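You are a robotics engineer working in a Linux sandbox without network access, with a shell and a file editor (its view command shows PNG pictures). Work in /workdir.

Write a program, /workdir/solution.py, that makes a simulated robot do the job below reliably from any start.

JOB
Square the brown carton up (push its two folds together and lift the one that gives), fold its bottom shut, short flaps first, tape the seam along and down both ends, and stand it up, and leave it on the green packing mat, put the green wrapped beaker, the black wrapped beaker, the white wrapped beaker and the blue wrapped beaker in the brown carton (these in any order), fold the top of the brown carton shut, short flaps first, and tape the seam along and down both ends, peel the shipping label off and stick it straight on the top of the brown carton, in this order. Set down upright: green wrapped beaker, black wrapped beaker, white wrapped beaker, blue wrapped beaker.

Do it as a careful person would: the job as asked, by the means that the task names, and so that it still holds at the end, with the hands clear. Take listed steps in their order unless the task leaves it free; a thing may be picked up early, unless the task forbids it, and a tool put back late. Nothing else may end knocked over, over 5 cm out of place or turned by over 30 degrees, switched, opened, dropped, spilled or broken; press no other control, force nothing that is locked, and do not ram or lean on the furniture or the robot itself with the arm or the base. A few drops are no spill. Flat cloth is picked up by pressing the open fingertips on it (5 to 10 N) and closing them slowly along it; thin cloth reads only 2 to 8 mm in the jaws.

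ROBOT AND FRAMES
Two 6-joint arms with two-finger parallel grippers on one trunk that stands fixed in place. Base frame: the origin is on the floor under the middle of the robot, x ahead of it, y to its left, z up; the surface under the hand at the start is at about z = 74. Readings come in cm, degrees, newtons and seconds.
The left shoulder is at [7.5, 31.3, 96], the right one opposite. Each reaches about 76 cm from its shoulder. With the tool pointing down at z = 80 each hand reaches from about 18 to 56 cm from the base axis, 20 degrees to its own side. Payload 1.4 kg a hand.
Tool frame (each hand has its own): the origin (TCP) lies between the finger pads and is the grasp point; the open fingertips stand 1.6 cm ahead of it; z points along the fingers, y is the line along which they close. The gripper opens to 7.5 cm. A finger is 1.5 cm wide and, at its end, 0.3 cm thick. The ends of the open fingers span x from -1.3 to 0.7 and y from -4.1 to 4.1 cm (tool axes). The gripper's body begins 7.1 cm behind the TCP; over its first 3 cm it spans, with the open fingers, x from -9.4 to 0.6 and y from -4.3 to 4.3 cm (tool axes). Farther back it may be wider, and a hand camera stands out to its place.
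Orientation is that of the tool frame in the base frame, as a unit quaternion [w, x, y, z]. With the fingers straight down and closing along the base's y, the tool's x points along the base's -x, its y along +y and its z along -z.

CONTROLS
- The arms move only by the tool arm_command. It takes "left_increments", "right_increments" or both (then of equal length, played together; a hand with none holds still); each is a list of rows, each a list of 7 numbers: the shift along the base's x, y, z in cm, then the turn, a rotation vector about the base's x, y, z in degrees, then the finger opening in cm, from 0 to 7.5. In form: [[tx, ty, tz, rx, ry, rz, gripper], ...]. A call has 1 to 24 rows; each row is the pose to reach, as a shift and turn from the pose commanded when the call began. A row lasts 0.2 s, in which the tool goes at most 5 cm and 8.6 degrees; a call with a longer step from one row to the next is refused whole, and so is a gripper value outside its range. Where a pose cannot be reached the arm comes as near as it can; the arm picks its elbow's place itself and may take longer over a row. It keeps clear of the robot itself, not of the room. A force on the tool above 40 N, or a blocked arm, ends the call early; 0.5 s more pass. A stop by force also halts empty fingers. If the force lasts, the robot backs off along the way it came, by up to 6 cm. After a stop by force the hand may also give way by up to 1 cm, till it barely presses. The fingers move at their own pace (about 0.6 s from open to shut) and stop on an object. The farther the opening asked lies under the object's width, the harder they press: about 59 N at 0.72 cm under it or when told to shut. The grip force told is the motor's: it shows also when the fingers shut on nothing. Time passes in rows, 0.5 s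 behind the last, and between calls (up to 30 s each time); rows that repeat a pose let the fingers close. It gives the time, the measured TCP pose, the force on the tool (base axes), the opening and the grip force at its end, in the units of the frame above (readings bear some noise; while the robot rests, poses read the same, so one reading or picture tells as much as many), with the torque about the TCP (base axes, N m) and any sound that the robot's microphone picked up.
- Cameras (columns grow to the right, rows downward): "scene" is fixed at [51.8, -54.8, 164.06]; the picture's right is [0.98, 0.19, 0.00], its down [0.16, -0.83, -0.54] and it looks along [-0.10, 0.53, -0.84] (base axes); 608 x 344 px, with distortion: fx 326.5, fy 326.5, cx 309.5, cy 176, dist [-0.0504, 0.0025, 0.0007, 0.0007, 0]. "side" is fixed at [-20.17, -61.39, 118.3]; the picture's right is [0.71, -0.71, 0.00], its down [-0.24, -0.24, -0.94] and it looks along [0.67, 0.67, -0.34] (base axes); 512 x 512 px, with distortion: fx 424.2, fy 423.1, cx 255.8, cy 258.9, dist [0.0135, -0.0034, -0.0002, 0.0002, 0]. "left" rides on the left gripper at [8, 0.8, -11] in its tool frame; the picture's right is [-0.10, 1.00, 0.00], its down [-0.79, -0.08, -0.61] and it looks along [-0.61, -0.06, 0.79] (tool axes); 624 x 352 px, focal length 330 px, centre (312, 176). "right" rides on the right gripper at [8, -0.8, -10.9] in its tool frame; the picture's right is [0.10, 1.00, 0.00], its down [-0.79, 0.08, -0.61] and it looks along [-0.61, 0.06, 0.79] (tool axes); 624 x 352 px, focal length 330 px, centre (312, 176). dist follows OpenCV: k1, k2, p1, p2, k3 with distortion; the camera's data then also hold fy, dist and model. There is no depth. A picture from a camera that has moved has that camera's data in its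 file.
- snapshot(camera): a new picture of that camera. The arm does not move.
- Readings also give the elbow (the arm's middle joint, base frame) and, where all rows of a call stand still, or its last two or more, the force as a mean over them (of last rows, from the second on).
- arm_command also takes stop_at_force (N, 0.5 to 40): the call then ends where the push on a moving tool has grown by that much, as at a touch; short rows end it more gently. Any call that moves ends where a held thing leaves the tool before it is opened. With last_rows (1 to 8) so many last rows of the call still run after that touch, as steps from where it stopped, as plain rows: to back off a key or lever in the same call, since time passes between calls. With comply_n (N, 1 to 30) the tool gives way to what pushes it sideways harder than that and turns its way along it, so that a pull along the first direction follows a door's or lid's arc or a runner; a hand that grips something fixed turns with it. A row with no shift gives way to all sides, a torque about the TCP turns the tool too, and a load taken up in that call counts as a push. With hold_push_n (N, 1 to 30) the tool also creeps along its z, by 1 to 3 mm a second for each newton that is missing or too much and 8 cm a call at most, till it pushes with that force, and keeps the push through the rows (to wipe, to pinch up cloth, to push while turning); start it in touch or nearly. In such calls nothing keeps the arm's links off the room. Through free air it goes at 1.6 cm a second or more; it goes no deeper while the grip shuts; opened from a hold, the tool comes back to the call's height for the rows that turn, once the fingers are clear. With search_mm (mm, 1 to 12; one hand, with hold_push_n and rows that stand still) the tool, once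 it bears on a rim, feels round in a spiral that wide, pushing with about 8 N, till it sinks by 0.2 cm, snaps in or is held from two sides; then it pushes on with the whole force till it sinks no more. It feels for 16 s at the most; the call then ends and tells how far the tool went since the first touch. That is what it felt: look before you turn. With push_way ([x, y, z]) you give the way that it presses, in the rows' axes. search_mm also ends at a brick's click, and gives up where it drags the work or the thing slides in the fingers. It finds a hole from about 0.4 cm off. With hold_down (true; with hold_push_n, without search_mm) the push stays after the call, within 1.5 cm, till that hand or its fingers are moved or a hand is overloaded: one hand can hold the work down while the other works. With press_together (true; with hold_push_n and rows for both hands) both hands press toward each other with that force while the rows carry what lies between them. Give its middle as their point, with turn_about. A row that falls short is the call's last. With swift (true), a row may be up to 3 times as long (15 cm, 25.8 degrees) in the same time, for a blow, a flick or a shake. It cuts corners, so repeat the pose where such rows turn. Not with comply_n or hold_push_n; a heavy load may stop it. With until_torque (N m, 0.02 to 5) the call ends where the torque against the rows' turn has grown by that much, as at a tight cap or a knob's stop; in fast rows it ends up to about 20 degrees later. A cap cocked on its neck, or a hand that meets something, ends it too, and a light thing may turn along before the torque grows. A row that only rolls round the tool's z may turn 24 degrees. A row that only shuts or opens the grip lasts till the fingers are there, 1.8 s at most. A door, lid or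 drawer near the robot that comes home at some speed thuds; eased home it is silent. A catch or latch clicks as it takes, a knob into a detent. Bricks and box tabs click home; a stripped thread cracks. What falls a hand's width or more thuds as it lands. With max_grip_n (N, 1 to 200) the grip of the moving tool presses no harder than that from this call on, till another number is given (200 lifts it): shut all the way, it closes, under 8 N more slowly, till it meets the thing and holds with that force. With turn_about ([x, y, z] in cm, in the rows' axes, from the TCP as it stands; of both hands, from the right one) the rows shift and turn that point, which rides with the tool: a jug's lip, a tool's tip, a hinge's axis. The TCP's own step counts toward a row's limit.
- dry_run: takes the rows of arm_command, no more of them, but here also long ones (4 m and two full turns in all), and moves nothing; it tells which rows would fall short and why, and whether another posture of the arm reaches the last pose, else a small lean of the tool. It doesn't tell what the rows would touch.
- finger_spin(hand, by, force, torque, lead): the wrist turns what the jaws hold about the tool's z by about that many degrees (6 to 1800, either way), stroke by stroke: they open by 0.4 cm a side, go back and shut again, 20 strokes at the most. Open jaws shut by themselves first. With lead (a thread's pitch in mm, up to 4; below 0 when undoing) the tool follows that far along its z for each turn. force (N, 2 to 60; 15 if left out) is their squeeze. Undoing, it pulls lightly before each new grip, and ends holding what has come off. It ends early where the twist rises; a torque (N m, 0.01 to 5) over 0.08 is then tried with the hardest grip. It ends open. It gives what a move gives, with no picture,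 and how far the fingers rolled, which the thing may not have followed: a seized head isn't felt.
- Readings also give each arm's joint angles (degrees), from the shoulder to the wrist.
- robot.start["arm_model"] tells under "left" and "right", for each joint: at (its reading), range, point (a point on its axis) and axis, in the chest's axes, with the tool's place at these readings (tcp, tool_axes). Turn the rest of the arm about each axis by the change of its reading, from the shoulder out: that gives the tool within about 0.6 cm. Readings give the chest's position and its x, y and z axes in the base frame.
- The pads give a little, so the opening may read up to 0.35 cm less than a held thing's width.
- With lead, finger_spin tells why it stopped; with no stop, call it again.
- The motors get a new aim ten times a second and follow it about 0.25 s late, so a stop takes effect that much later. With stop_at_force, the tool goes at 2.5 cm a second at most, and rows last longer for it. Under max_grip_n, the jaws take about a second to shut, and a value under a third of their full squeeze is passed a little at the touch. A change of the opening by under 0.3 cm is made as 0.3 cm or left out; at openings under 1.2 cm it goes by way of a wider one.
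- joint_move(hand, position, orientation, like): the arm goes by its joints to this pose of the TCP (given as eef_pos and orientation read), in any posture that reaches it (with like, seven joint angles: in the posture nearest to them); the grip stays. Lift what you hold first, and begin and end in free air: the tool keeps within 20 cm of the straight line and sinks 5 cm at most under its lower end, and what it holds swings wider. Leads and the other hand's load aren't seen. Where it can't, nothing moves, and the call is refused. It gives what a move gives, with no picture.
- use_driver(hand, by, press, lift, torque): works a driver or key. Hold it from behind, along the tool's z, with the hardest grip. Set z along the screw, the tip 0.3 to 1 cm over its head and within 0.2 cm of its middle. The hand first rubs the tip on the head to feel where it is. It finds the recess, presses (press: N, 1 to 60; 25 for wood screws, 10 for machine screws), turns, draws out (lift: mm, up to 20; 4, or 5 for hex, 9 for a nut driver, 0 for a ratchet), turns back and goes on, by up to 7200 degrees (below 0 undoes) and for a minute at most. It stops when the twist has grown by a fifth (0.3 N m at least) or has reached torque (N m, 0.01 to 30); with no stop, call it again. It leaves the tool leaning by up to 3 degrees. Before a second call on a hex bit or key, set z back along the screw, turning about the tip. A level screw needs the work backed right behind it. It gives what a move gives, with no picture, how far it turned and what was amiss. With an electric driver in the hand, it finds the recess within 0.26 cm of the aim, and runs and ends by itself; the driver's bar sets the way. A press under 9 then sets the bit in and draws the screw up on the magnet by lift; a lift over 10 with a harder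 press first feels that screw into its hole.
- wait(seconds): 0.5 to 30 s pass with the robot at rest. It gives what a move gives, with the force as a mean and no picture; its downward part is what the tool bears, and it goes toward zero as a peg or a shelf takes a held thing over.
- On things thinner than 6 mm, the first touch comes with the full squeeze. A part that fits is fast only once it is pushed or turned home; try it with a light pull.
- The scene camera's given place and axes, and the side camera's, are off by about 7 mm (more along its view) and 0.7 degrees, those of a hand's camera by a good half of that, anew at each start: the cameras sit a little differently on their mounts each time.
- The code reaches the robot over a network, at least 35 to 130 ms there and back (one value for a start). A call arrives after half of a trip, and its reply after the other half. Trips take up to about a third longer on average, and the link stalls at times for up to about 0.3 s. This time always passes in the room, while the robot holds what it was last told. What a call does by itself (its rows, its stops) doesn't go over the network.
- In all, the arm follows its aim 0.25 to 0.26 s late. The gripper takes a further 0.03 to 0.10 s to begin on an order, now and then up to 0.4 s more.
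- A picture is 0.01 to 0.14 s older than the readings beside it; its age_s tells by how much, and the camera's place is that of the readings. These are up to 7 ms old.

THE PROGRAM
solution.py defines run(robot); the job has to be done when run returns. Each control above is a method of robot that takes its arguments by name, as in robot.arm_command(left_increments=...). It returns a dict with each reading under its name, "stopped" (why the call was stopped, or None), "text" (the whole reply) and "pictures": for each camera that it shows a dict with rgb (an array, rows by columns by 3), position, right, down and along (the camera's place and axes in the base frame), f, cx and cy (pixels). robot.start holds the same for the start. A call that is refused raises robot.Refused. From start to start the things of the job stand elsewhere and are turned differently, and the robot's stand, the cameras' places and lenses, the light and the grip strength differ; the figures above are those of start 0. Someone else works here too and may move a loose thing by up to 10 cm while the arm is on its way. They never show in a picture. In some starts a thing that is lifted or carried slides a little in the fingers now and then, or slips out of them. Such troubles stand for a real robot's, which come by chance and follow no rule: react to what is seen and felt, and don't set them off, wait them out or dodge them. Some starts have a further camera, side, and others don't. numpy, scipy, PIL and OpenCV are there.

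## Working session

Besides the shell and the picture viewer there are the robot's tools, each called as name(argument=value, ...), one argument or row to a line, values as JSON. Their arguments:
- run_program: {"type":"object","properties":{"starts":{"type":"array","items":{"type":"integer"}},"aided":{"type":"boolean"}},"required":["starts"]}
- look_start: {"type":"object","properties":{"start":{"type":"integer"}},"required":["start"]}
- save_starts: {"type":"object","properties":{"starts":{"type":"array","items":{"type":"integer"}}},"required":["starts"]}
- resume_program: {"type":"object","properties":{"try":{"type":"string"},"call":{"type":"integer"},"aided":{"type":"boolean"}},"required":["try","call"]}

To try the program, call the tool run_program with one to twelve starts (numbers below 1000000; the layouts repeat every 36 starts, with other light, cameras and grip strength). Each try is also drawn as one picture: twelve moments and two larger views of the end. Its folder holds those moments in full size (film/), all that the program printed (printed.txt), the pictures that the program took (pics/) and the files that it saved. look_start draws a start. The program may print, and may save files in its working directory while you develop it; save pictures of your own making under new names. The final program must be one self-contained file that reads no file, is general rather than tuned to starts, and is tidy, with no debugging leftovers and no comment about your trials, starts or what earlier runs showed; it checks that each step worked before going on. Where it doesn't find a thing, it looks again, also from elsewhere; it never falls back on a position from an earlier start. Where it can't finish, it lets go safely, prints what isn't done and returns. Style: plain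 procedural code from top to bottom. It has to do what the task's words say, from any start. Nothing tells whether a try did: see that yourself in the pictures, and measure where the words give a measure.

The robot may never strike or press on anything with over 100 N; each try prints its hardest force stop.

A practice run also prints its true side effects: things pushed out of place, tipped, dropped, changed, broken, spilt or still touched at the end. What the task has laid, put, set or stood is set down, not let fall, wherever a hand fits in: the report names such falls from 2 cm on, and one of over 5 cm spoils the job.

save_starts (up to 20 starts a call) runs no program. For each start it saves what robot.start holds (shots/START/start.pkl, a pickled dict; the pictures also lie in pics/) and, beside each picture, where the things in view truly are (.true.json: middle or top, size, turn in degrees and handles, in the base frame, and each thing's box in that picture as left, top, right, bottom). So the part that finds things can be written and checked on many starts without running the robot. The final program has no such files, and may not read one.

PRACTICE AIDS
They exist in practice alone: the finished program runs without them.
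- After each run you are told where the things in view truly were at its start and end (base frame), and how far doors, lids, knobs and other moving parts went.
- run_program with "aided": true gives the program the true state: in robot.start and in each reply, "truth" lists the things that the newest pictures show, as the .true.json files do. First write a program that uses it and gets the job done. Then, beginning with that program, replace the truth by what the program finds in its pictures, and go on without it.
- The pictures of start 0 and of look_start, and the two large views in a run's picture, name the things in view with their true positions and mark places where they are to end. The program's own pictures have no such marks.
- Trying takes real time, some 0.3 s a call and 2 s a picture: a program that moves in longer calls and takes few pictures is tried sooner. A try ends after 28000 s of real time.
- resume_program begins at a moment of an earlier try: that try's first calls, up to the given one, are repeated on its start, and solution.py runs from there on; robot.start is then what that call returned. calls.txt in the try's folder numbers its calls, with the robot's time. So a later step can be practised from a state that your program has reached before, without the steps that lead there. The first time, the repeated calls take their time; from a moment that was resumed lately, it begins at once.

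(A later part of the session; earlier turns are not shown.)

View /workdir/tmp/m.png

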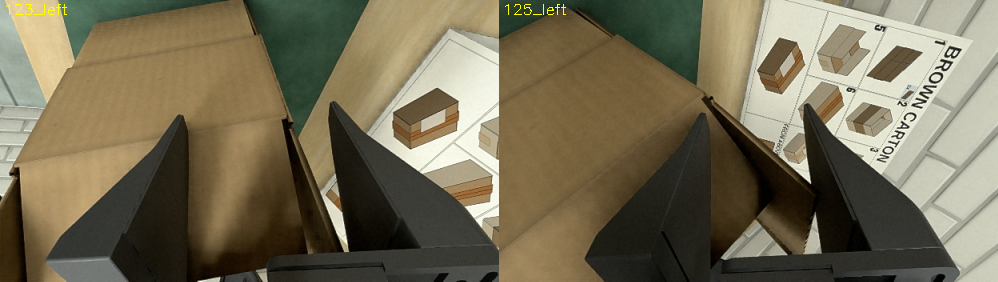

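```bash
cd /workdir && wc -l src/*.py exp/dev.py
```

```text
  173 src/calib.py
    8 src/const.py
  101 src/flaps.py
   89 src/kin.py
  204 src/move.py
   93 src/see.py
  110 src/steps.py
   98 exp/dev.py
  876 total
```

```bash
cd /workdir && cat src/const.py src/move.py
```

```text
# ---------------------------------------------------------------- sizes of the things (cm)

TABLE_Z = 74.0
MAT_Z = 74.2
MAT_HALF = vec(15.0, 21.5, 0)
FINGER = [(0.7, 0, 1.6), (0.7, 0.35, 1.6), (-1.3, 0, 1.6), (-1.3, 0.35, 1.6), (1.2, 0, -6.5), (1.2, 2.8, -6.5), (-8.5, 0, -6.5), (-8.5, 1.0, -6.5)]


# ---------------------------------------------------------------- moving the arms

S = {}
LINK_MASS = (1.47, 0.98, 0.47, 0.4, 0.7)
FLEX = vec(0, 0.05, 0.04, 0.25, 0.1, 0)
PLAY = vec(0, 0, 0, 0.07, 0.18, 0)
STIFFNESS = vec(80, 80, 80, 40, 10, 10)
FRICTION = vec(0.15, 0.46, 0.44, 0.33, 0.3, 0.25)
TIP = vec(0.3, 0, 1.6)
HOME = vec(-25, -5, 100, 65, 90, 0)


class Failed(Exception):
    """A step that could not be done."""


def begin(robot):
    S["robot"], S["now"] = robot, robot.start
    S["offset"] = {h: np.zeros(6) for h in SIDE}
    S["shift"] = {h: np.zeros(3) for h in SIDE}
    S["mount"] = {h: np.zeros(6) for h in SIDE}
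    S["grip"] = {h: 7.5 for h in SIDE}
    for key in ("sent", "goal", "push", "drag"):
        S[key] = {}
    for hand in SIDE:
        take_stock(hand)


def take_stock(hand):
    """Goes on from where the arm is, as the robot does after a stop."""
    S["sent"][hand], S["goal"][hand] = joints(hand), joints(hand)
    S["push"][hand], S["drag"][hand] = np.zeros(6), np.zeros(6)


def joints(hand):
    return np.delete(np.array(S["now"][hand + "_joint angles"], float), 2)


def width(hand):
    return float(S["now"][hand + "_width"])


def sag(hand, q):
    """How far the gears give under the arm's weight, in degrees, beyond what the motors read."""
    p, R, P, A = forward(hand, q)
    at = np.array([(P[1] + P[2]) / 2, (P[2] + P[3]) / 2, (P[3] + P[4]) / 2, P[4] + 2 * R[:, 2], P[4] + 8 * R[:, 2]])
    torque = np.zeros(6)
    for j in range(1, 6):
        arm = (np.array(LINK_MASS)[j - 1:, None] * (at[j - 1:] - P[j])).sum(0) / 100
        torque[j] = 9.81 * (A[j][1] * arm[0] - A[j][0] * arm[1])
    return FLEX * torque + PLAY * np.tanh(torque / 0.1)


def true_pose(hand, q):
    p, R = forward(hand, q + S["offset"][hand] + sag(hand, q))[:2]
    return p + S["shift"][hand], R


def pose(hand):
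    """Where the tool is."""
    return true_pose(hand, joints(hand))


def aim(hand):
    """Where the tool was last told to be."""
    return true_pose(hand, S["goal"][hand])


def tip(hand, spot=TIP):
    p, R = pose(hand)
    return p + R @ spot


def tip_at(point, R, force=(0, 0, 0), spot=TIP, opening=None):
    """The waypoint that has a spot of the hand, the shut fingertips unless told otherwise, at a point, pushing with a force."""
    return point - R @ spot, R, np.append(force, np.cross(R @ spot, force) / 100), opening


def bearing(hand, spot=TIP):
    """The force with which a spot of the hand pushes, from how far the joints' springs are wound up."""
    p, R, P, A = forward(hand, joints(hand))
    wound = np.radians(S["sent"][hand] - FRICTION * S["drag"][hand] - joints(hand)) * STIFFNESS
    weight = 1 / (FRICTION * STIFFNESS)
    return np.linalg.lstsq(np.cross(A, p + R @ spot - P) / 100 * weight[:, None], wound * weight, rcond=None)[0]


def solve(hand, p, R):
    """Motor angles for a true pose, and the room left to the joints' ends."""
    q, room = inverse(hand, p - S["shift"][hand], R)
    q = q - S["offset"][hand]
    q = q - sag(hand, q)
    return q, min(room, np.min(q - LIMITS[:, 0]), np.min(LIMITS[:, 1] - q))


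def within_limits(q):
    return np.clip(q, LIMITS[:, 0] + vec(1, 1, 22, 1, 1, 1), LIMITS[:, 1] - 1)


def reach(hand, p, R):
    """Joint angles for a pose; one that is a little out of reach is met as nearly as the joints allow."""
    q, room = solve(hand, p, R)
    if room < -12:
        raise Failed("a pose is out of the %s arm's reach" % hand)
    if room < 1:
        def miss(x):
            at, axes = true_pose(hand, x)
            return np.append(at + axes @ TIP - p - R @ TIP, 0.1 * rotvec(axes @ R.T))
        low, high = within_limits(LIMITS[:, 0]), within_limits(LIMITS[:, 1])
        q = least_squares(miss, np.clip(q, low + 0.1, high - 0.1), bounds=(low, high), max_nfev=8).x
    return q


def play(tracks, **options):
    """Runs rows of (joint angles, push, opening) on one arm or both. Returns False if a call was stopped or fell short.

    The joints are springs with friction, so each is sent beyond its goal by what the push and the friction take."""
    count = max(len(t) for t in tracks.values())
    knots = {}
    for h, t in tracks.items():
        knots[h] = [np.append(S["sent"][h], t[0][2])]
        for q, push, grip in list(t) + [t[-1]] * (count - len(t)):
            p, _, P, A = forward(h, q)
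            lead = np.degrees((np.cross(p - P, push[:3]) / 100 + push[3:]) * A).sum(1) / STIFFNESS
            before = knots[h][-1][:6] - FRICTION * S["drag"][h]
            S["drag"][h] = np.clip(S["drag"][h] + (q + lead - before) / 0.2, -1, 1)
            knots[h].append(np.append(within_limits(q + lead + FRICTION * S["drag"][h]), grip))
        S["goal"][h], S["push"][h], S["grip"][h] = t[-1]
    rows = {h: [] for h in tracks}
    for k in range(count):
        parts = 1
        while any(too_long(h, np.linspace(knots[h][k], knots[h][k + 1], parts + 1)) for h in tracks):
            parts += 1
        for h in tracks:
            rows[h] += list(np.linspace(knots[h][k], knots[h][k + 1], parts + 1)[1:])
    for first in range(0, len(rows[next(iter(rows))]), 24):
        args = {}
        for h in rows:
            p0, R0 = forward(h, S["sent"][h])[:2]
            steps = [(*forward(h, row[:6])[:2], row[6]) for row in rows[h][first:first + 24]]
            args[h + "_increments"] = [[float(v) for v in (*(p - p0), *rotvec(R @ R0.T), np.clip(grip, 0, 7.5))] for p, R, grip in steps]
            S["sent"][h] = rows[h][first:first + 24][-1][:6]
        S["now"] = S["robot"].arm_command(**args, **options)
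        if S["now"]["stopped"] or "out of reach" in S["now"]["text"]:
            for h in rows:
                take_stock(h)
            return False
    return True


def too_long(hand, track):
    poses = [forward(hand, q[:6])[:2] for q in track]
    return any(np.linalg.norm(b[0] - a[0]) > 4.5 or np.linalg.norm(rotvec(b[1] @ a[1].T)) > 8.0 for a, b in zip(poses, poses[1:]))


def follow(step=3.0, turn=7.0, grips=None, rest=0, options=None, **paths):
    """Takes one tool or both through waypoints (place, axes[, force[, opening]]) at so many cm and degrees a row."""
    S["grip"].update(grips or {})
    last = {h: (*aim(h), S["push"][h], S["grip"][h]) for h in paths}
    tracks = {h: [] for h in paths}
    for k in range(max(len(path) for path in paths.values())):
        goals = {}
        for h, path in paths.items():
            p, R, push, grip = (*path[min(k, len(path) - 1)], None, None)[:4]
            goals[h] = (np.asarray(p, float), R, np.append([] if push is None else push, np.zeros(6))[:6], last[h][3] if grip is None else grip)
        spins = {h: rotvec(goals[h][1] @ last[h][1].T) for h in paths}
        count = max(max(np.linalg.norm(goals[h][0] - last[h][0]) / step, np.linalg.norm(spins[h]) / turn,
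                        np.linalg.norm((goals[h][2] - last[h][2])[:3]) / 3, 1) for h in paths)
        for t in np.linspace(0, 1, int(np.ceil(count - 0.01)) + 1)[1:]:
            for h in paths:
                p, push, grip = (last[h][i] + (goals[h][i] - last[h][i]) * t for i in (0, 2, 3))
                tracks[h].append((reach(h, p, from_rotvec(spins[h] * t) @ last[h][1]), push, grip))
        last = goals
    return play({h: t + t[-1:] * rest for h, t in tracks.items()}, **(options or {}))


def go(hand, *path, grip=None, **how):
    return follow(grips=None if grip is None else {hand: grip}, **{hand: path}, **how)


def moved(hand, d):
    """The waypoint that lies so far from where the tool was last told to be."""
    p, R = aim(hand)
    return p + d, R


def swing(grips=None, **goals):
    """Goes to a pose, or to joint angles, by the joints, through free air."""
    S["grip"].update(grips or {})
    return play({h: [(g if len(g) == 6 else reach(h, *g[:2]), np.zeros(6), S["grip"][h])] for h, g in goals.items()})


def set_grip(force=None, **grips):
    return play({h: [(S["goal"][h], S["push"][h], grip)] * 2 for h, grip in grips.items()}, **({"max_grip_n": force} if force else {}))


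def pause(seconds):
    S["now"] = S["robot"].wait(seconds=seconds)


def hand_axes(heading, forward_lean=0.0, side_lean=0.0):
    """Tool axes: fingers down with the camera behind them, leant to the left and forward, then turned to a heading."""
    return rot(EZ, heading) @ rot(EY, -forward_lean) @ rot(EX, side_lean) @ frame(-EZ, -EX)
```

```bash
cd /workdir && cat src/steps.py src/flaps.py exp/dev.py exp/e13.py
```

```text
# ---------------------------------------------------------------- squaring and turning the carton

def heading_of(u):
    """The heading of hands that face a carton whose length runs along u, from left to right."""
    return float(np.degrees(np.arctan2(u[1], u[0]))) + 90


def fold_corner(foot, u, angle):
    """The right fold, with the left one at foot and the walls at an angle."""
    a = np.radians(angle)
    return foot + 22.5 * u + 0.35 * EZ + 15.3 * (u * np.cos(a) + EZ * np.sin(a))


def push_folds(middle, u, lean=3.0, force=24.0):
    """Pushes the folds of the flat carton together and lifts the right one. Returns where the left one is braced, or None if it did not give.

    The right fingers overhang the fold, so that they bear on the upper layer alone."""
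    heading = heading_of(u)
    left, right = hand_axes(heading, 15, -22), hand_axes(heading, 15, lean)
    foot, far = middle - 20.0 * u, middle + 21.0 * u
    swing(left=tip_at(foot + 16 * EZ, left), right=tip_at(far + 16 * EZ, right), grips={"left": 0, "right": 0})
    follow(left=[tip_at(foot + EZ, left), tip_at(foot, left, -5 * EZ)], right=[tip_at(far + EZ, right), tip_at(far, right, -5 * EZ)], step=2, rest=1)
    foot, far = tip("left"), tip("right")
    far = foot + 37.3 * u + (far[2] + 0.55 - foot[2]) * EZ
    go("right", tip_at(far + 3.5 * u + 0.3 * EZ, right), tip_at(far + 2.5 * u, right), tip_at(far, right), step=0.8)
    ramp = ((10, 0), (10, 1.5), (force, 1.5), (force, 1.5), (force, 1.5), (force, 3))
    follow(left=[tip_at(foot, left, f * u - 6 * EZ) for f, _ in ramp], right=[tip_at(far + up * EZ, right, -f * u) for f, up in ramp], step=0.5)

    def bend(*arc):
        follow(left=[tip_at(foot, hand_axes(heading, 15, -max(22, a - 62)), f * u - 5 * EZ) for a, f in arc],
               right=[tip_at(fold_corner(foot, u, a) + 0.2 * u - min(2.5, 0.6 + a / 30) * EZ, hand_axes(heading, 15, min(11, lean + (a - 10) / 4)), -f * u) for a, f in arc], step=1)

    bend((20, 18), (30, 13), (45, 9))
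    span = np.linalg.norm(tip("left") - tip("right"))
    print("span %.1f th %.1f" % (span, rw()))
    if not 32 < span < 35.6:
        follow(left=[tip_at(foot, left, 6 * u - 5 * EZ), tip_at(foot, left)], right=[tip_at(far + 0.3 * EZ, right, -6 * u), tip_at(far + 0.5 * u + 0.3 * EZ, right)], step=1)
        follow(left=[moved("left", 10 * EZ)], right=[moved("right", 2 * u + 10 * EZ)])
        return None
    bend((60, 6), (75, 4), (90, 3))
    go("right", *[tip_at(fold_corner(foot, u, a) + out * u - 2 * EZ, aim("right")[1]) for a, out in ((70, 0.5), (50, 0.5), (35, 1), (30, 3))], step=1.5)
    go("right", moved("right", 8 * EZ))
    return foot


def over_fold(foot, u, hold):
    """Takes the raised fold between the right hand's fingers and bends the walls well past square, so that they spring back to it."""
    jaws, lean = 7.0, np.radians(22)
    left, right = aim("left")[1], hand_axes(heading_of(u), 15, 22)
    across, along = -u * np.cos(lean) + EZ * np.sin(lean), -u * np.sin(lean) - EZ * np.cos(lean)

    def astride(angle):
        corner, a = fold_corner(foot, u, angle), np.radians(angle)
        if angle < 70:
            return corner + 2.3 * along + jaws / 2 * across
        return corner - jaws * np.sin(a + lean) / np.sin(a) * u - jaws / 2 * across

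    go("right", tip_at(astride(30) + 4 * u + 6 * EZ, right), grip=jaws)
    go("right", tip_at(astride(30) + 3 * u, right), tip_at(astride(30), right), step=1.5)
    arc = ((31, 4, 0), (45, 5, 0), (60, 4, 0), (75, 3, 3), (91, 2, 10))
    follow(left=[tip_at(foot, left, f * u - 5 * EZ) for _, f, _ in arc], right=[tip_at(astride(a), right, -f * u - d * EZ) for a, f, d in arc], step=1)
    go("left", moved("left", -u + 4 * EZ), moved("left", -8 * u + 20 * EZ))
    go("right", *[tip_at(astride(a), right, -f * u - d * EZ) for a, f, d in ((100, 1, 10), (115, 0, 8), (135, 0, 7))], step=1)
    pause(hold)
    go("right", *[tip_at(astride(a) + up * EZ, right) for a, up in ((125, 0), (110, 0.3), (95, 1), (90, 3), (90, 10))], step=1)


def by_its_ends(centre, heading, lean, gap=0.0, squeeze=0.0, down=0.0):
    """Waypoints for both hands, with the shut fingertips at the middles of the carton's end walls."""
    way = rot(EZ, heading) @ -EY
    return {h: tip_at(centre - s * (11.35 + gap) * way, hand_axes(heading, lean, -s * 36), s * squeeze * way - down * EZ) for h, s in SIDE.items()}


def in_reach(*pairs, room=3):
    return all(solve(h, *w[:2])[1] > room and solve(h, *w[:2])[0][2] < 158 for pair in pairs for h, w in pair.items())


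def together(*pairs, **how):
    return follow(**{h: [pair[h] for pair in pairs] for h in SIDE}, **how)


def turn_over(middle, heading, before, after, goal, squeeze=6.0, most=90):
    """Takes the carton between both hands by its end walls and turns its near side to the top.

    before and after are the heights of the grip over the mat; goal is where the grip ends.
    What the wrists lack of a quarter turn, the carton makes up for by rolling over its edge."""
    def on_edge(angle, lift=0.0):
        a = np.radians(angle)
        centre = middle + (goal - middle) * min(1.0, angle / 60)
        return vec(centre[0] - (before * np.cos(a - np.pi / 2) * 0), centre[1], MAT_Z + before * np.cos(a) + after * np.sin(a) + lift)

    def path(first, amount):
        return [by_its_ends(on_edge(a, 1.5), heading * (1 - a / amount), first - a, 0, squeeze) for a in np.linspace(0, amount, 7)]

    first = max(lean for lean in range(40, 72, 2) if lean == 40 or in_reach(by_its_ends(middle, heading, lean), by_its_ends(middle, heading, lean, 2.5)))
    amount = max(a for a in range(66, most + 1, 2) if a == 66 or in_reach(*path(first, a)[3:]))
    last = first - amount
    print("lean", first, last)
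    swing(**by_its_ends(middle + 20 * EZ, heading, 40, 5), grips={"left": 0, "right": 0})
    together(by_its_ends(middle + 8 * EZ, heading, first, 4), by_its_ends(middle, heading, first, 2.5))
    together(by_its_ends(middle, heading, first), by_its_ends(middle, heading, first, 0, squeeze), step=1)
    yield "held"
    together(*path(first, amount), step=1.5, turn=4)
    yield "turned"
    together(by_its_ends(on_edge(amount), 0, last, 0, squeeze), by_its_ends(on_edge(90), 0, last, 0, squeeze, 1.5), step=0.6, rest=2)
    yield "down"
    together(by_its_ends(on_edge(90), 0, last), by_its_ends(on_edge(90), 0, last + 4, 2.5), step=1)
    together(by_its_ends(on_edge(90, 5), 0, last + 24, 4), by_its_ends(on_edge(90, 14), 0, 35, 5))


# ---------------------------------------------------------------- moving the carton and folding its flaps

def shift_carton(middle, heading, goal, goal_heading, lift=0.8, squeeze=6.0):
    """Takes the carton between both hands by its end walls and sets it down at another place and heading."""
    lean = 32
    swing(**by_its_ends(middle + 14 * EZ, heading, 40, 5), grips={"left": 0, "right": 0})
    together(by_its_ends(middle + 5 * EZ, heading, lean, 4), by_its_ends(middle, heading, lean, 2.5))
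    together(by_its_ends(middle, heading, lean), by_its_ends(middle, heading, lean, 0, squeeze),
             *[by_its_ends(middle + (goal - middle) * t + lift * EZ, heading + (goal_heading - heading) * t, lean, 0, squeeze) for t in np.linspace(0, 1, 4)],
             by_its_ends(goal, goal_heading, lean, 0, squeeze, 1.0), by_its_ends(goal, goal_heading, lean), by_its_ends(goal, goal_heading, lean, 2.5), step=1, turn=3)
    together(by_its_ends(goal + 5 * EZ, goal_heading, lean, 4), by_its_ends(goal + 14 * EZ, goal_heading, 40, 5))


def across(heading, forward_lean, side_lean):
    """Axes of the left tool with the fingers closing across the seam and the camera on the left."""
    return hand_axes(heading, forward_lean, -side_lean) @ rot(EZ, 90)


def finger(opening, side):
    """The spot of one fingertip of the left hand that is held across the seam. side: 1 for the far one, -1 for the near one."""
    return vec(-0.3, side * (opening / 2 + 0.15), 1.6)


def on_short_flap(top, heading, end, angle, radius, forward):
    """A point on the outside of a short flap and the way into it. end: 1 for the right flap, -1 for the left one."""
    u, v, a = rot(EZ, heading) @ -EY * end, rot(EZ, heading) @ EX, np.radians(angle)
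    out = u * np.cos(a) + EZ * np.sin(a)
    return top + 11.17 * u - 0.4 * EZ + radius * (EZ * np.cos(a) - u * np.sin(a)) + 0.2 * out + forward * v, -out


def on_long_flap(top, heading, side, angle, radius, right):
    """A point on the outside of a long flap and the way into it. side: 1 for the far flap, -1 for the near one."""
    u, v, a = rot(EZ, heading) @ -EY, rot(EZ, heading) @ EX * side, np.radians(angle)
    out = v * np.cos(a) + EZ * np.sin(a)
    return top + 7.67 * v + radius * (EZ * np.cos(a) - v * np.sin(a)) + 0.2 * out + right * u, -out


def fold_short_flaps(top, heading):
    """Folds both short flaps at once, pushing along one line, and keeps them down. Returns whether they went down."""
    u, v = rot(EZ, heading) @ -EY, rot(EZ, heading) @ EX
    spots = {"left": finger(7.5, -1) - 0.6 * EX, "right": TIP}

    def pushing(angle, force, gap=0.0, aside=0.0):
        axes = {"left": across(heading, np.interp(angle, (60, 95), (0, 10)), 40 - angle / 4.5), "right": hand_axes(heading, 30 - angle / 8, 33 - angle / 12)}
        pair = {}
        for h, s in SIDE.items():
            p, into = on_short_flap(top, heading, -s, angle, 6.0, 1.3)
            pair[h] = tip_at(p - gap * into, axes[h], force * into + s * aside * v, spots[h], 7.5 if h == "left" else 0.0)
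        return pair

    def angle_now():
        arms = [tip(h, spots[h]) - top + 0.4 * EZ + s * 11.37 * u for h, s in SIDE.items()]
        return float(np.degrees(np.arctan2((arms[0] - arms[1]) @ u, arms[0][2] + arms[1][2] - 0.4)))

    swing(**pushing(0, 0, 3.5), grips={"left": 7.5, "right": 0})
    together(pushing(0, 0), pushing(12, 3.5), step=0.7, rest=2)
    for k in range(16):
        angle = angle_now()
        force = np.mean([bearing(h, spots[h]) @ on_short_flap(top, heading, -s, angle, 6.0, 0)[1] for h, s in SIDE.items()])
        yield "a%.0f f%.1f" % (angle, force)
        if angle > 92 or FAKE and k > 0:
            break
        rock = (-1) ** k * 1.5 if force > 6.5 else 0.0
        together(pushing(min(angle + 14, 98), np.clip(force, 3, 8), aside=rock), step=0.6, rest=2)


def fold_flaps(top, heading):
    """Folds the short flaps, then the long ones, and ends with the left hand's fingers holding these down on both sides of the seam."""
    u, v = rot(EZ, heading) @ -EY, rot(EZ, heading) @ EX

    def far(angle, radius, lean, opening, force, pull=0.0):
        p, into = on_long_flap(top, heading, 1, angle, radius, -5.2)
        return tip_at(p, across(heading, lean, 22), force * unit(into - 0.6 * EZ) - pull * v, finger(opening, 1), opening)

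    def near(angle, gap=0.0):
        p, into = on_long_flap(top, heading, -1, angle, 6.0, 1.0)
        force = 0.0 if gap else np.interp(angle, (0, 20, 50, 92), (1, 7.5, 7.5, 7))
        return tip_at(p - gap * into, hand_axes(heading, 45 - angle / 4, 28), force * unit(into - 0.3 * EZ))

    yield from fold_short_flaps(top, heading)
    yield "shorts"
    if not FAKE and rw() < 70: return
    inner = on_short_flap(top, heading, -1, 97, 5.5, 1.3)[0]
    go("left", *[tip_at(inner, across(heading, lean, 20), -4 * EZ - f * (v * np.cos(np.radians(lean)) + EZ * np.sin(np.radians(lean))), finger(opening, -1), opening)
                 for lean, opening, f in ((25, 7.5, 4), (38, 7.5, 5.5), (39, 6.2, 6), (40, 5.0, 6))], turn=4, rest=2)
    yield "far 38"
    go("right", moved("right", 2 * EZ), moved("right", 9 * EZ + 5 * u - 3 * v), step=1.5)
    yield "right off"
    go("left", far(50, 4.8, 32, 5.0, 8), far(65, 5.3, 20, 5.0, 8), far(80, 5.3, 5, 5.0, 8), far(90, 5.3, -8, 5.0, 9), far(90, 5.3, -14, 0.0, 11), step=1, turn=4, rest=2)
    yield "far 90"
    p, R = near(0, 3)[:2]
    go("right", (p + 4.5 * EZ, R), near(0, 3))
    yield "right out"
    arc = (0, 10, 20, 30, 45, 60, 75, 90)
    follow(right=[near(a) for a in arc], left=[far(90, 5.3, -14, 0.0, 11, 0.6 * near(a)[2][:3] @ v) for a in arc], step=0.7, rest=2)
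    yield "near 90"
    go("left", far(90, 5.3, -14, 5.0, 9), far(90, 5.3, 0, 5.0, 13), step=1, turn=4, rest=2)
    go("right", moved("right", 4 * EZ), moved("right", 10 * EZ + 8 * u), step=2)
    yield "held"


# ---- dev helpers
import pickle, base64, zlib
class Counter:
    def __init__(self, robot, n): self.r = robot; self.n = n; self.start = robot.start; self.Refused = robot.Refused; self.truth = robot.start.get("truth", []); self.log = []
    def __getattr__(self, name):
        f = getattr(self.r, name)
        def call(**kw):
            out = f(**kw); self.n += 1
            if "truth" in out: self.truth = out["truth"]
            extra = [l for l in out["text"].split("\n") if not l.startswith(("time", "left_", "right_", "chest", "taken", "stops so far", "left joints", "right joints"))]
            if extra: print("   #%d" % self.n, " / ".join(extra).replace("hand out of reach, approached as far as the arm can","SHORT")[:200])
            return out
        return call

def dev_begin(robot):
    if STATE:
        S.update(pickle.loads(zlib.decompress(base64.b64decode(STATE))))
        S["robot"] = Counter(robot, S.pop("calls"))
        if "left_eef_pos" in robot.start: S["now"] = robot.start
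        if "sent" not in S:
            S["sent"]=dict(S["aim"]);S["goal"]=dict(S["aim"]);S["push"]={h:np.zeros(6) for h in SIDE};S["drag"]={h:np.zeros(6) for h in SIDE}
        return True
    begin(Counter(robot, 0))
    return False

def save(tag):
    d = {k: v for k, v in S.items() if k != "robot"}
    d["now"] = {k: v for k, v in S["now"].items() if k != "pictures"}
    d["calls"] = S["robot"].n
    pickle.dump(d, open("state_%s.pkl" % tag, "wb"))
    print("SAVED", tag, "call", d["calls"])

def truth():
    t = S["robot"].truth
    t = t["things"] if isinstance(t, dict) else t
    return {x["name"].replace("brown carton ", ""): x for x in t}

def gauge():
    M = np.array(truth()["green packing mat"]["top"])[:2]
    d = np.append(M - S["mat"][:2], 0)
    for h in SIDE: S["shift"][h] = S["shift"][h] + d
    S["fixed"] = {k: (a + d, b) for k, (a, b) in S["fixed"].items()}
    S["mat"][:2] = M

def rep(tag=""):
    T = truth()
    try: c, R, th = true_box(); c = "c%s u%s w%s" % (c.round(1), R[:, 0].round(2), R[:, 2].round(2))
    except Exception: c = "?"
    print("  T", tag, "t=%.0f" % S["now"]["time"], c, " ".join("%s=%.0f" % ("".join(w[0] for w in n.split()[:2]), x["now"]) for n, x in sorted(T.items()) if "now" in x))

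def st(tag="", hands=SIDE):
    f = lambda v: "[" + " ".join("%.1f" % x for x in v) + "]"
    print("  S", tag, " | ".join("%s p%s e%s F%s w%.1f" % (h[0], f(pose(h)[0]), f(pose(h)[0] - aim(h)[0]), f(S["now"][h + "_ft_force"]), width(h)) for h in hands))

def shot(*cams):
    for c in cams or ("scene", "side"):
        if c in S["robot"].start["pictures"] or c in ("scene", "left", "right") or S.get("has_side"):
            look(c)

def quiet(): print(" " * 2500)
def rw():
    T=truth(); return T["right wall"]["now"] if "right wall" in T else T["left wall"]["now"] if "left wall" in T else 180-T["back wall"]["now"]
def true_box():
    """centre, [u,v,w] with w toward the bottom flaps, wall angle"""
    T=truth(); th=rw(); a=np.radians(th); d=vec(np.cos(a),np.sin(a),0); n=vec(np.sin(a),-np.cos(a),0)
    mid={"front":-7.5*d-0.175*EY,"back":7.5*d+0.175*EY,"right":11*EX+0.175*n,"left":-11*EX-0.175*n}
    A=[];B=[]
    for k,m in mid.items():
        x=T.get("brown carton" if k=="front" else k+" wall")
        if x: A.append(m);B.append(x["centre"])
        for e,sg in (("bottom",1),("top",-1)):
            x=T.get("%s %s flap"%(k,e))
            if x: A.append(m+sg*EZ*(5.1 if k in("front","back") else 4.7));B.append(x["pivot"])
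    A=np.array(A);B=np.array(B,float)
    R=Rot.align_vectors(B-B.mean(0),A-A.mean(0))[0].as_matrix()
    return B.mean(0)-R@A.mean(0),R,th
VIEWS=[]
_look=look
def look(camera):
    v=_look(camera); VIEWS.append((v,S["robot"].n,S["robot"].truth)); return v
def dump():
    keep=("name","f","mid","dist","at","axes","on_tool","q","width","tool")
    pickle.dump({"views":[({k:v[k] for k in keep if k in v},n,t) for v,n,t in VIEWS],"S":{k:v for k,v in S.items() if k not in("robot","now")}},open("views.pkl","wb"))
FAKE=False
def box(c,yaw=-88):
    if FAKE: return vec(*c),rot(EZ,yaw)@EX
    c,B,th=true_box(); u=unit(B[:,0]*vec(1,1,0)); return c,u*np.sign(-u[1])
def top_of(c0=(43,-6,86.8),h0=18):
    if FAKE: return vec(*c0)+5.1*EZ,h0
    c,u=box(c0); return c+5.1*EZ,heading_of(u)
def flaps(e="b"):
    T=truth(); return " ".join("%s=%.0f"%(n[0],T[n]["now"]) for n in sorted(T) if n.endswith(("bottom flap" if e=="b" else "top flap")))
def rp(tag,e="b",hands=SIDE):
    c,B,th=true_box(); u=unit(B[:,0]*vec(1,1,0)); u*=np.sign(-u[1]); up=B[:,2]*np.sign(B[2,2])
    f = lambda v: "[" + " ".join("%.1f" % x for x in v) + "]"
    print(" ",tag,"c",f(c),"h%.0f tilt%.0f th%.0f"%(heading_of(u),np.degrees(np.arccos(min(1,up[2]))),th),flaps(e),"| legs",flaps("t" if e=="b" else "b"),"|"," ".join("%s e%s F%s"%(h[0],f(pose(h)[0]-aim(h)[0]),f(S["now"][h+"_ft_force"])) for h in hands))
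def run(robot):
    dev_begin(robot)
    look("scene")
    top,h=top_of((41,-8,86.8))
    for tag in fold_flaps(top,h):
        if tag in("shorts","far 38","far 90","near 90","held"): look("left")
        rp(tag)
        if tag=="shorts": save("shorts")
        if tag=="far 38": break
    save("held")
    quiet()
```

```bash
cd /workdir && cat exp/e12.py && cat mk.py && cat src/kin.py | sed -n 1,89p
```

```text
def run(robot):
    dev_begin(robot)
    look("scene")
    top,h=top_of(h0=0)
    shift_carton(top-5.1*EZ,h,vec(41,-8,86.8),18); look("scene"); rp("shifted"); save("yawed")
    top,h=top_of((41,-8,86.8))
    u,v=rot(EZ,h)@-EY,rot(EZ,h)@EX
    def both(a,gap=0,k=1):
        f=k*3.0*min(1,a/45) if gap==0 else 0
        p,n=on_short_flap(top,h,-1,a,5.5,0); q,m=on_short_flap(top,h,1,a,5.5,0)
        return {"left":tip_at(p-gap*n,hand_axes(h,18,-35+a/8),f*n),"right":tip_at(q-gap*m,hand_axes(h,18,35-a/8),f*m)}
    together(both(0,3))
    for end,hold in ((90,0),(105,0),(105,25),(135,0),(135,25)):
        together(*[both(a) for a in list(range(0 if end==90 else 45,end,15))+[end]],step=1,rest=2); rp("at %d"%end)
        if hold: pause(hold); rp("held")
        together(*[both(a,0,0) for a in range(end-15,20,-15)],both(20,1),step=1.5,rest=2); rp("free")
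    look("scene")
    quiet()
import sys,base64,zlib,pickle,glob,py_compile
# mk.py exp_file [run_dir tag]
mods=open('/workdir/src/ORDER').read().split()
src=''.join(open(f'/workdir/src/{m}.py').read() for m in mods)
state=''
if len(sys.argv)>2:
    d=glob.glob(f'/workdir/runs/{sys.argv[2]}*')[0]
    raw=open(f'{d}/state_{sys.argv[3]}.pkl','rb').read()
    state=base64.b64encode(zlib.compress(raw)).decode();print('resume',d.split('/')[-1],'call',pickle.loads(raw)['calls'])
src+=f'\nSTATE = "{state}"\n'+open('/workdir/exp/dev.py').read()+'\n'+open(sys.argv[1]).read()
open('/workdir/solution.py','w').write(src);py_compile.compile('/workdir/solution.py',doraise=True)
import numpy as np
import cv2
from scipy.spatial.transform import Rotation as Rot
from scipy.optimize import least_squares

np.set_printoptions(precision=2, suppress=True, linewidth=170)
EX, EY, EZ = np.eye(3)
SIDE = {"left": 1.0, "right": -1.0}
LIMITS = np.array([[-148, 173], [-88, 118], [2, 175], [-88, 88], [2, 178], [-118, 118]], float)


def vec(*a):
    return np.array(a, float)


def unit(v):
    return np.asarray(v, float) / np.linalg.norm(v)


def rot(axis, deg):
    return from_rotvec(unit(axis) * deg)


def rotvec(R):
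    return np.degrees(Rot.from_matrix(R).as_rotvec())


def from_rotvec(v):
    return cv2.Rodrigues(np.radians(np.asarray(v, float)))[0]


def from_quat(q):
    return Rot.from_quat([q[1], q[2], q[3], q[0]]).as_matrix()


def to_quat(R):
    q = Rot.from_matrix(R).as_quat()
    return [float(q[3]), float(q[0]), float(q[1]), float(q[2])]


def frame(z, x):
    """Tool axes with the fingers along z and the camera's side as near to x as can be."""
    z = unit(z)
    x = unit(np.asarray(x, float) - z * np.dot(x, z))
    return np.column_stack([x, np.cross(z, x), z])


def wrap(deg):
    return (deg + 180.0) % 360.0 - 180.0


def forward(hand, q):
    """TCP, tool axes, and the points and axes of the six joints, at joint angles q."""
    s = SIDE[hand]
    pts = np.array([[6, 30 * s, 91.9], [8, 30 * s, 96], [8, 30 * s, 122.4], [2, 30 * s, 146.9], [2, 30 * s, 154.3], [2, 30 * s, 154.3]])
    axes = np.array([[0, 0, -s], [0, 1, 0], [0, 1, 0], [0, 1, 0], [-s, 0, 0], [0, 1, 0]], float)
    R, t = np.eye(3), np.zeros(3)
    P, A = [], []
    for p, a, angle in zip(pts, axes, q):
        P.append(R @ p + t)
        A.append(R @ a)
        turn = from_rotvec(a * angle)
        t = t + R @ (p - turn @ p)
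        R = R @ turn
    tool = np.array([[1, 0, 0], [0, 0, -s], [0, s, 0]], float)
    return R @ vec(6.4, 13.37 * s, 154.3) + t, R @ tool, np.array(P), np.array(A)


def inverse(hand, p, R):
    """Joint angles that reach a pose, and the degrees left to the nearest joint limit (below 0: out of reach)."""
    s = SIDE[hand]
    w = p - 4.4 * R[:, 0] - 16.63 * R[:, 2] - vec(6, 30 * s, 96)
    az = np.arctan2(w[1], w[0])
    out, normal = vec(np.cos(az), np.sin(az), 0), vec(-np.sin(az), np.cos(az), 0)
    z = R[:, 2]
    q5 = np.degrees(np.arccos(np.clip(-s * np.dot(z, normal), -1, 1)))
    pitch = np.arctan2(np.dot(z, out), z[2])
    a, b = np.dot(w, out) - 2 - 7.4 * np.sin(pitch), w[2] - 7.4 * np.cos(pitch)
    upper, fore, kink = 26.4, np.hypot(6, 24.5), np.arctan2(6, 24.5)
    c = (a * a + b * b - upper ** 2 - fore ** 2) / (2 * upper * fore)
    bend = np.arccos(np.clip(c, -1, 1))
    q2 = np.arctan2(a, b) - np.arctan2(fore * np.sin(bend), upper + fore * np.cos(bend))
    q3 = bend + kink
    q4 = wrap(np.degrees(pitch - q2 - q3))
    x0 = out * np.cos(pitch) - EZ * np.sin(pitch)
    q6 = -s * np.degrees(np.arctan2(np.dot(np.cross(x0, R[:, 0]), z), np.dot(x0, R[:, 0])))
    q = vec(-s * np.degrees(az), np.degrees(q2), np.degrees(q3), q4, q5, q6)
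    room = min(np.min(q - LIMITS[:, 0]), np.min(LIMITS[:, 1] - q), np.degrees(bend) - 12 - 100 * max(0.0, c - 1))
    return q, room
```

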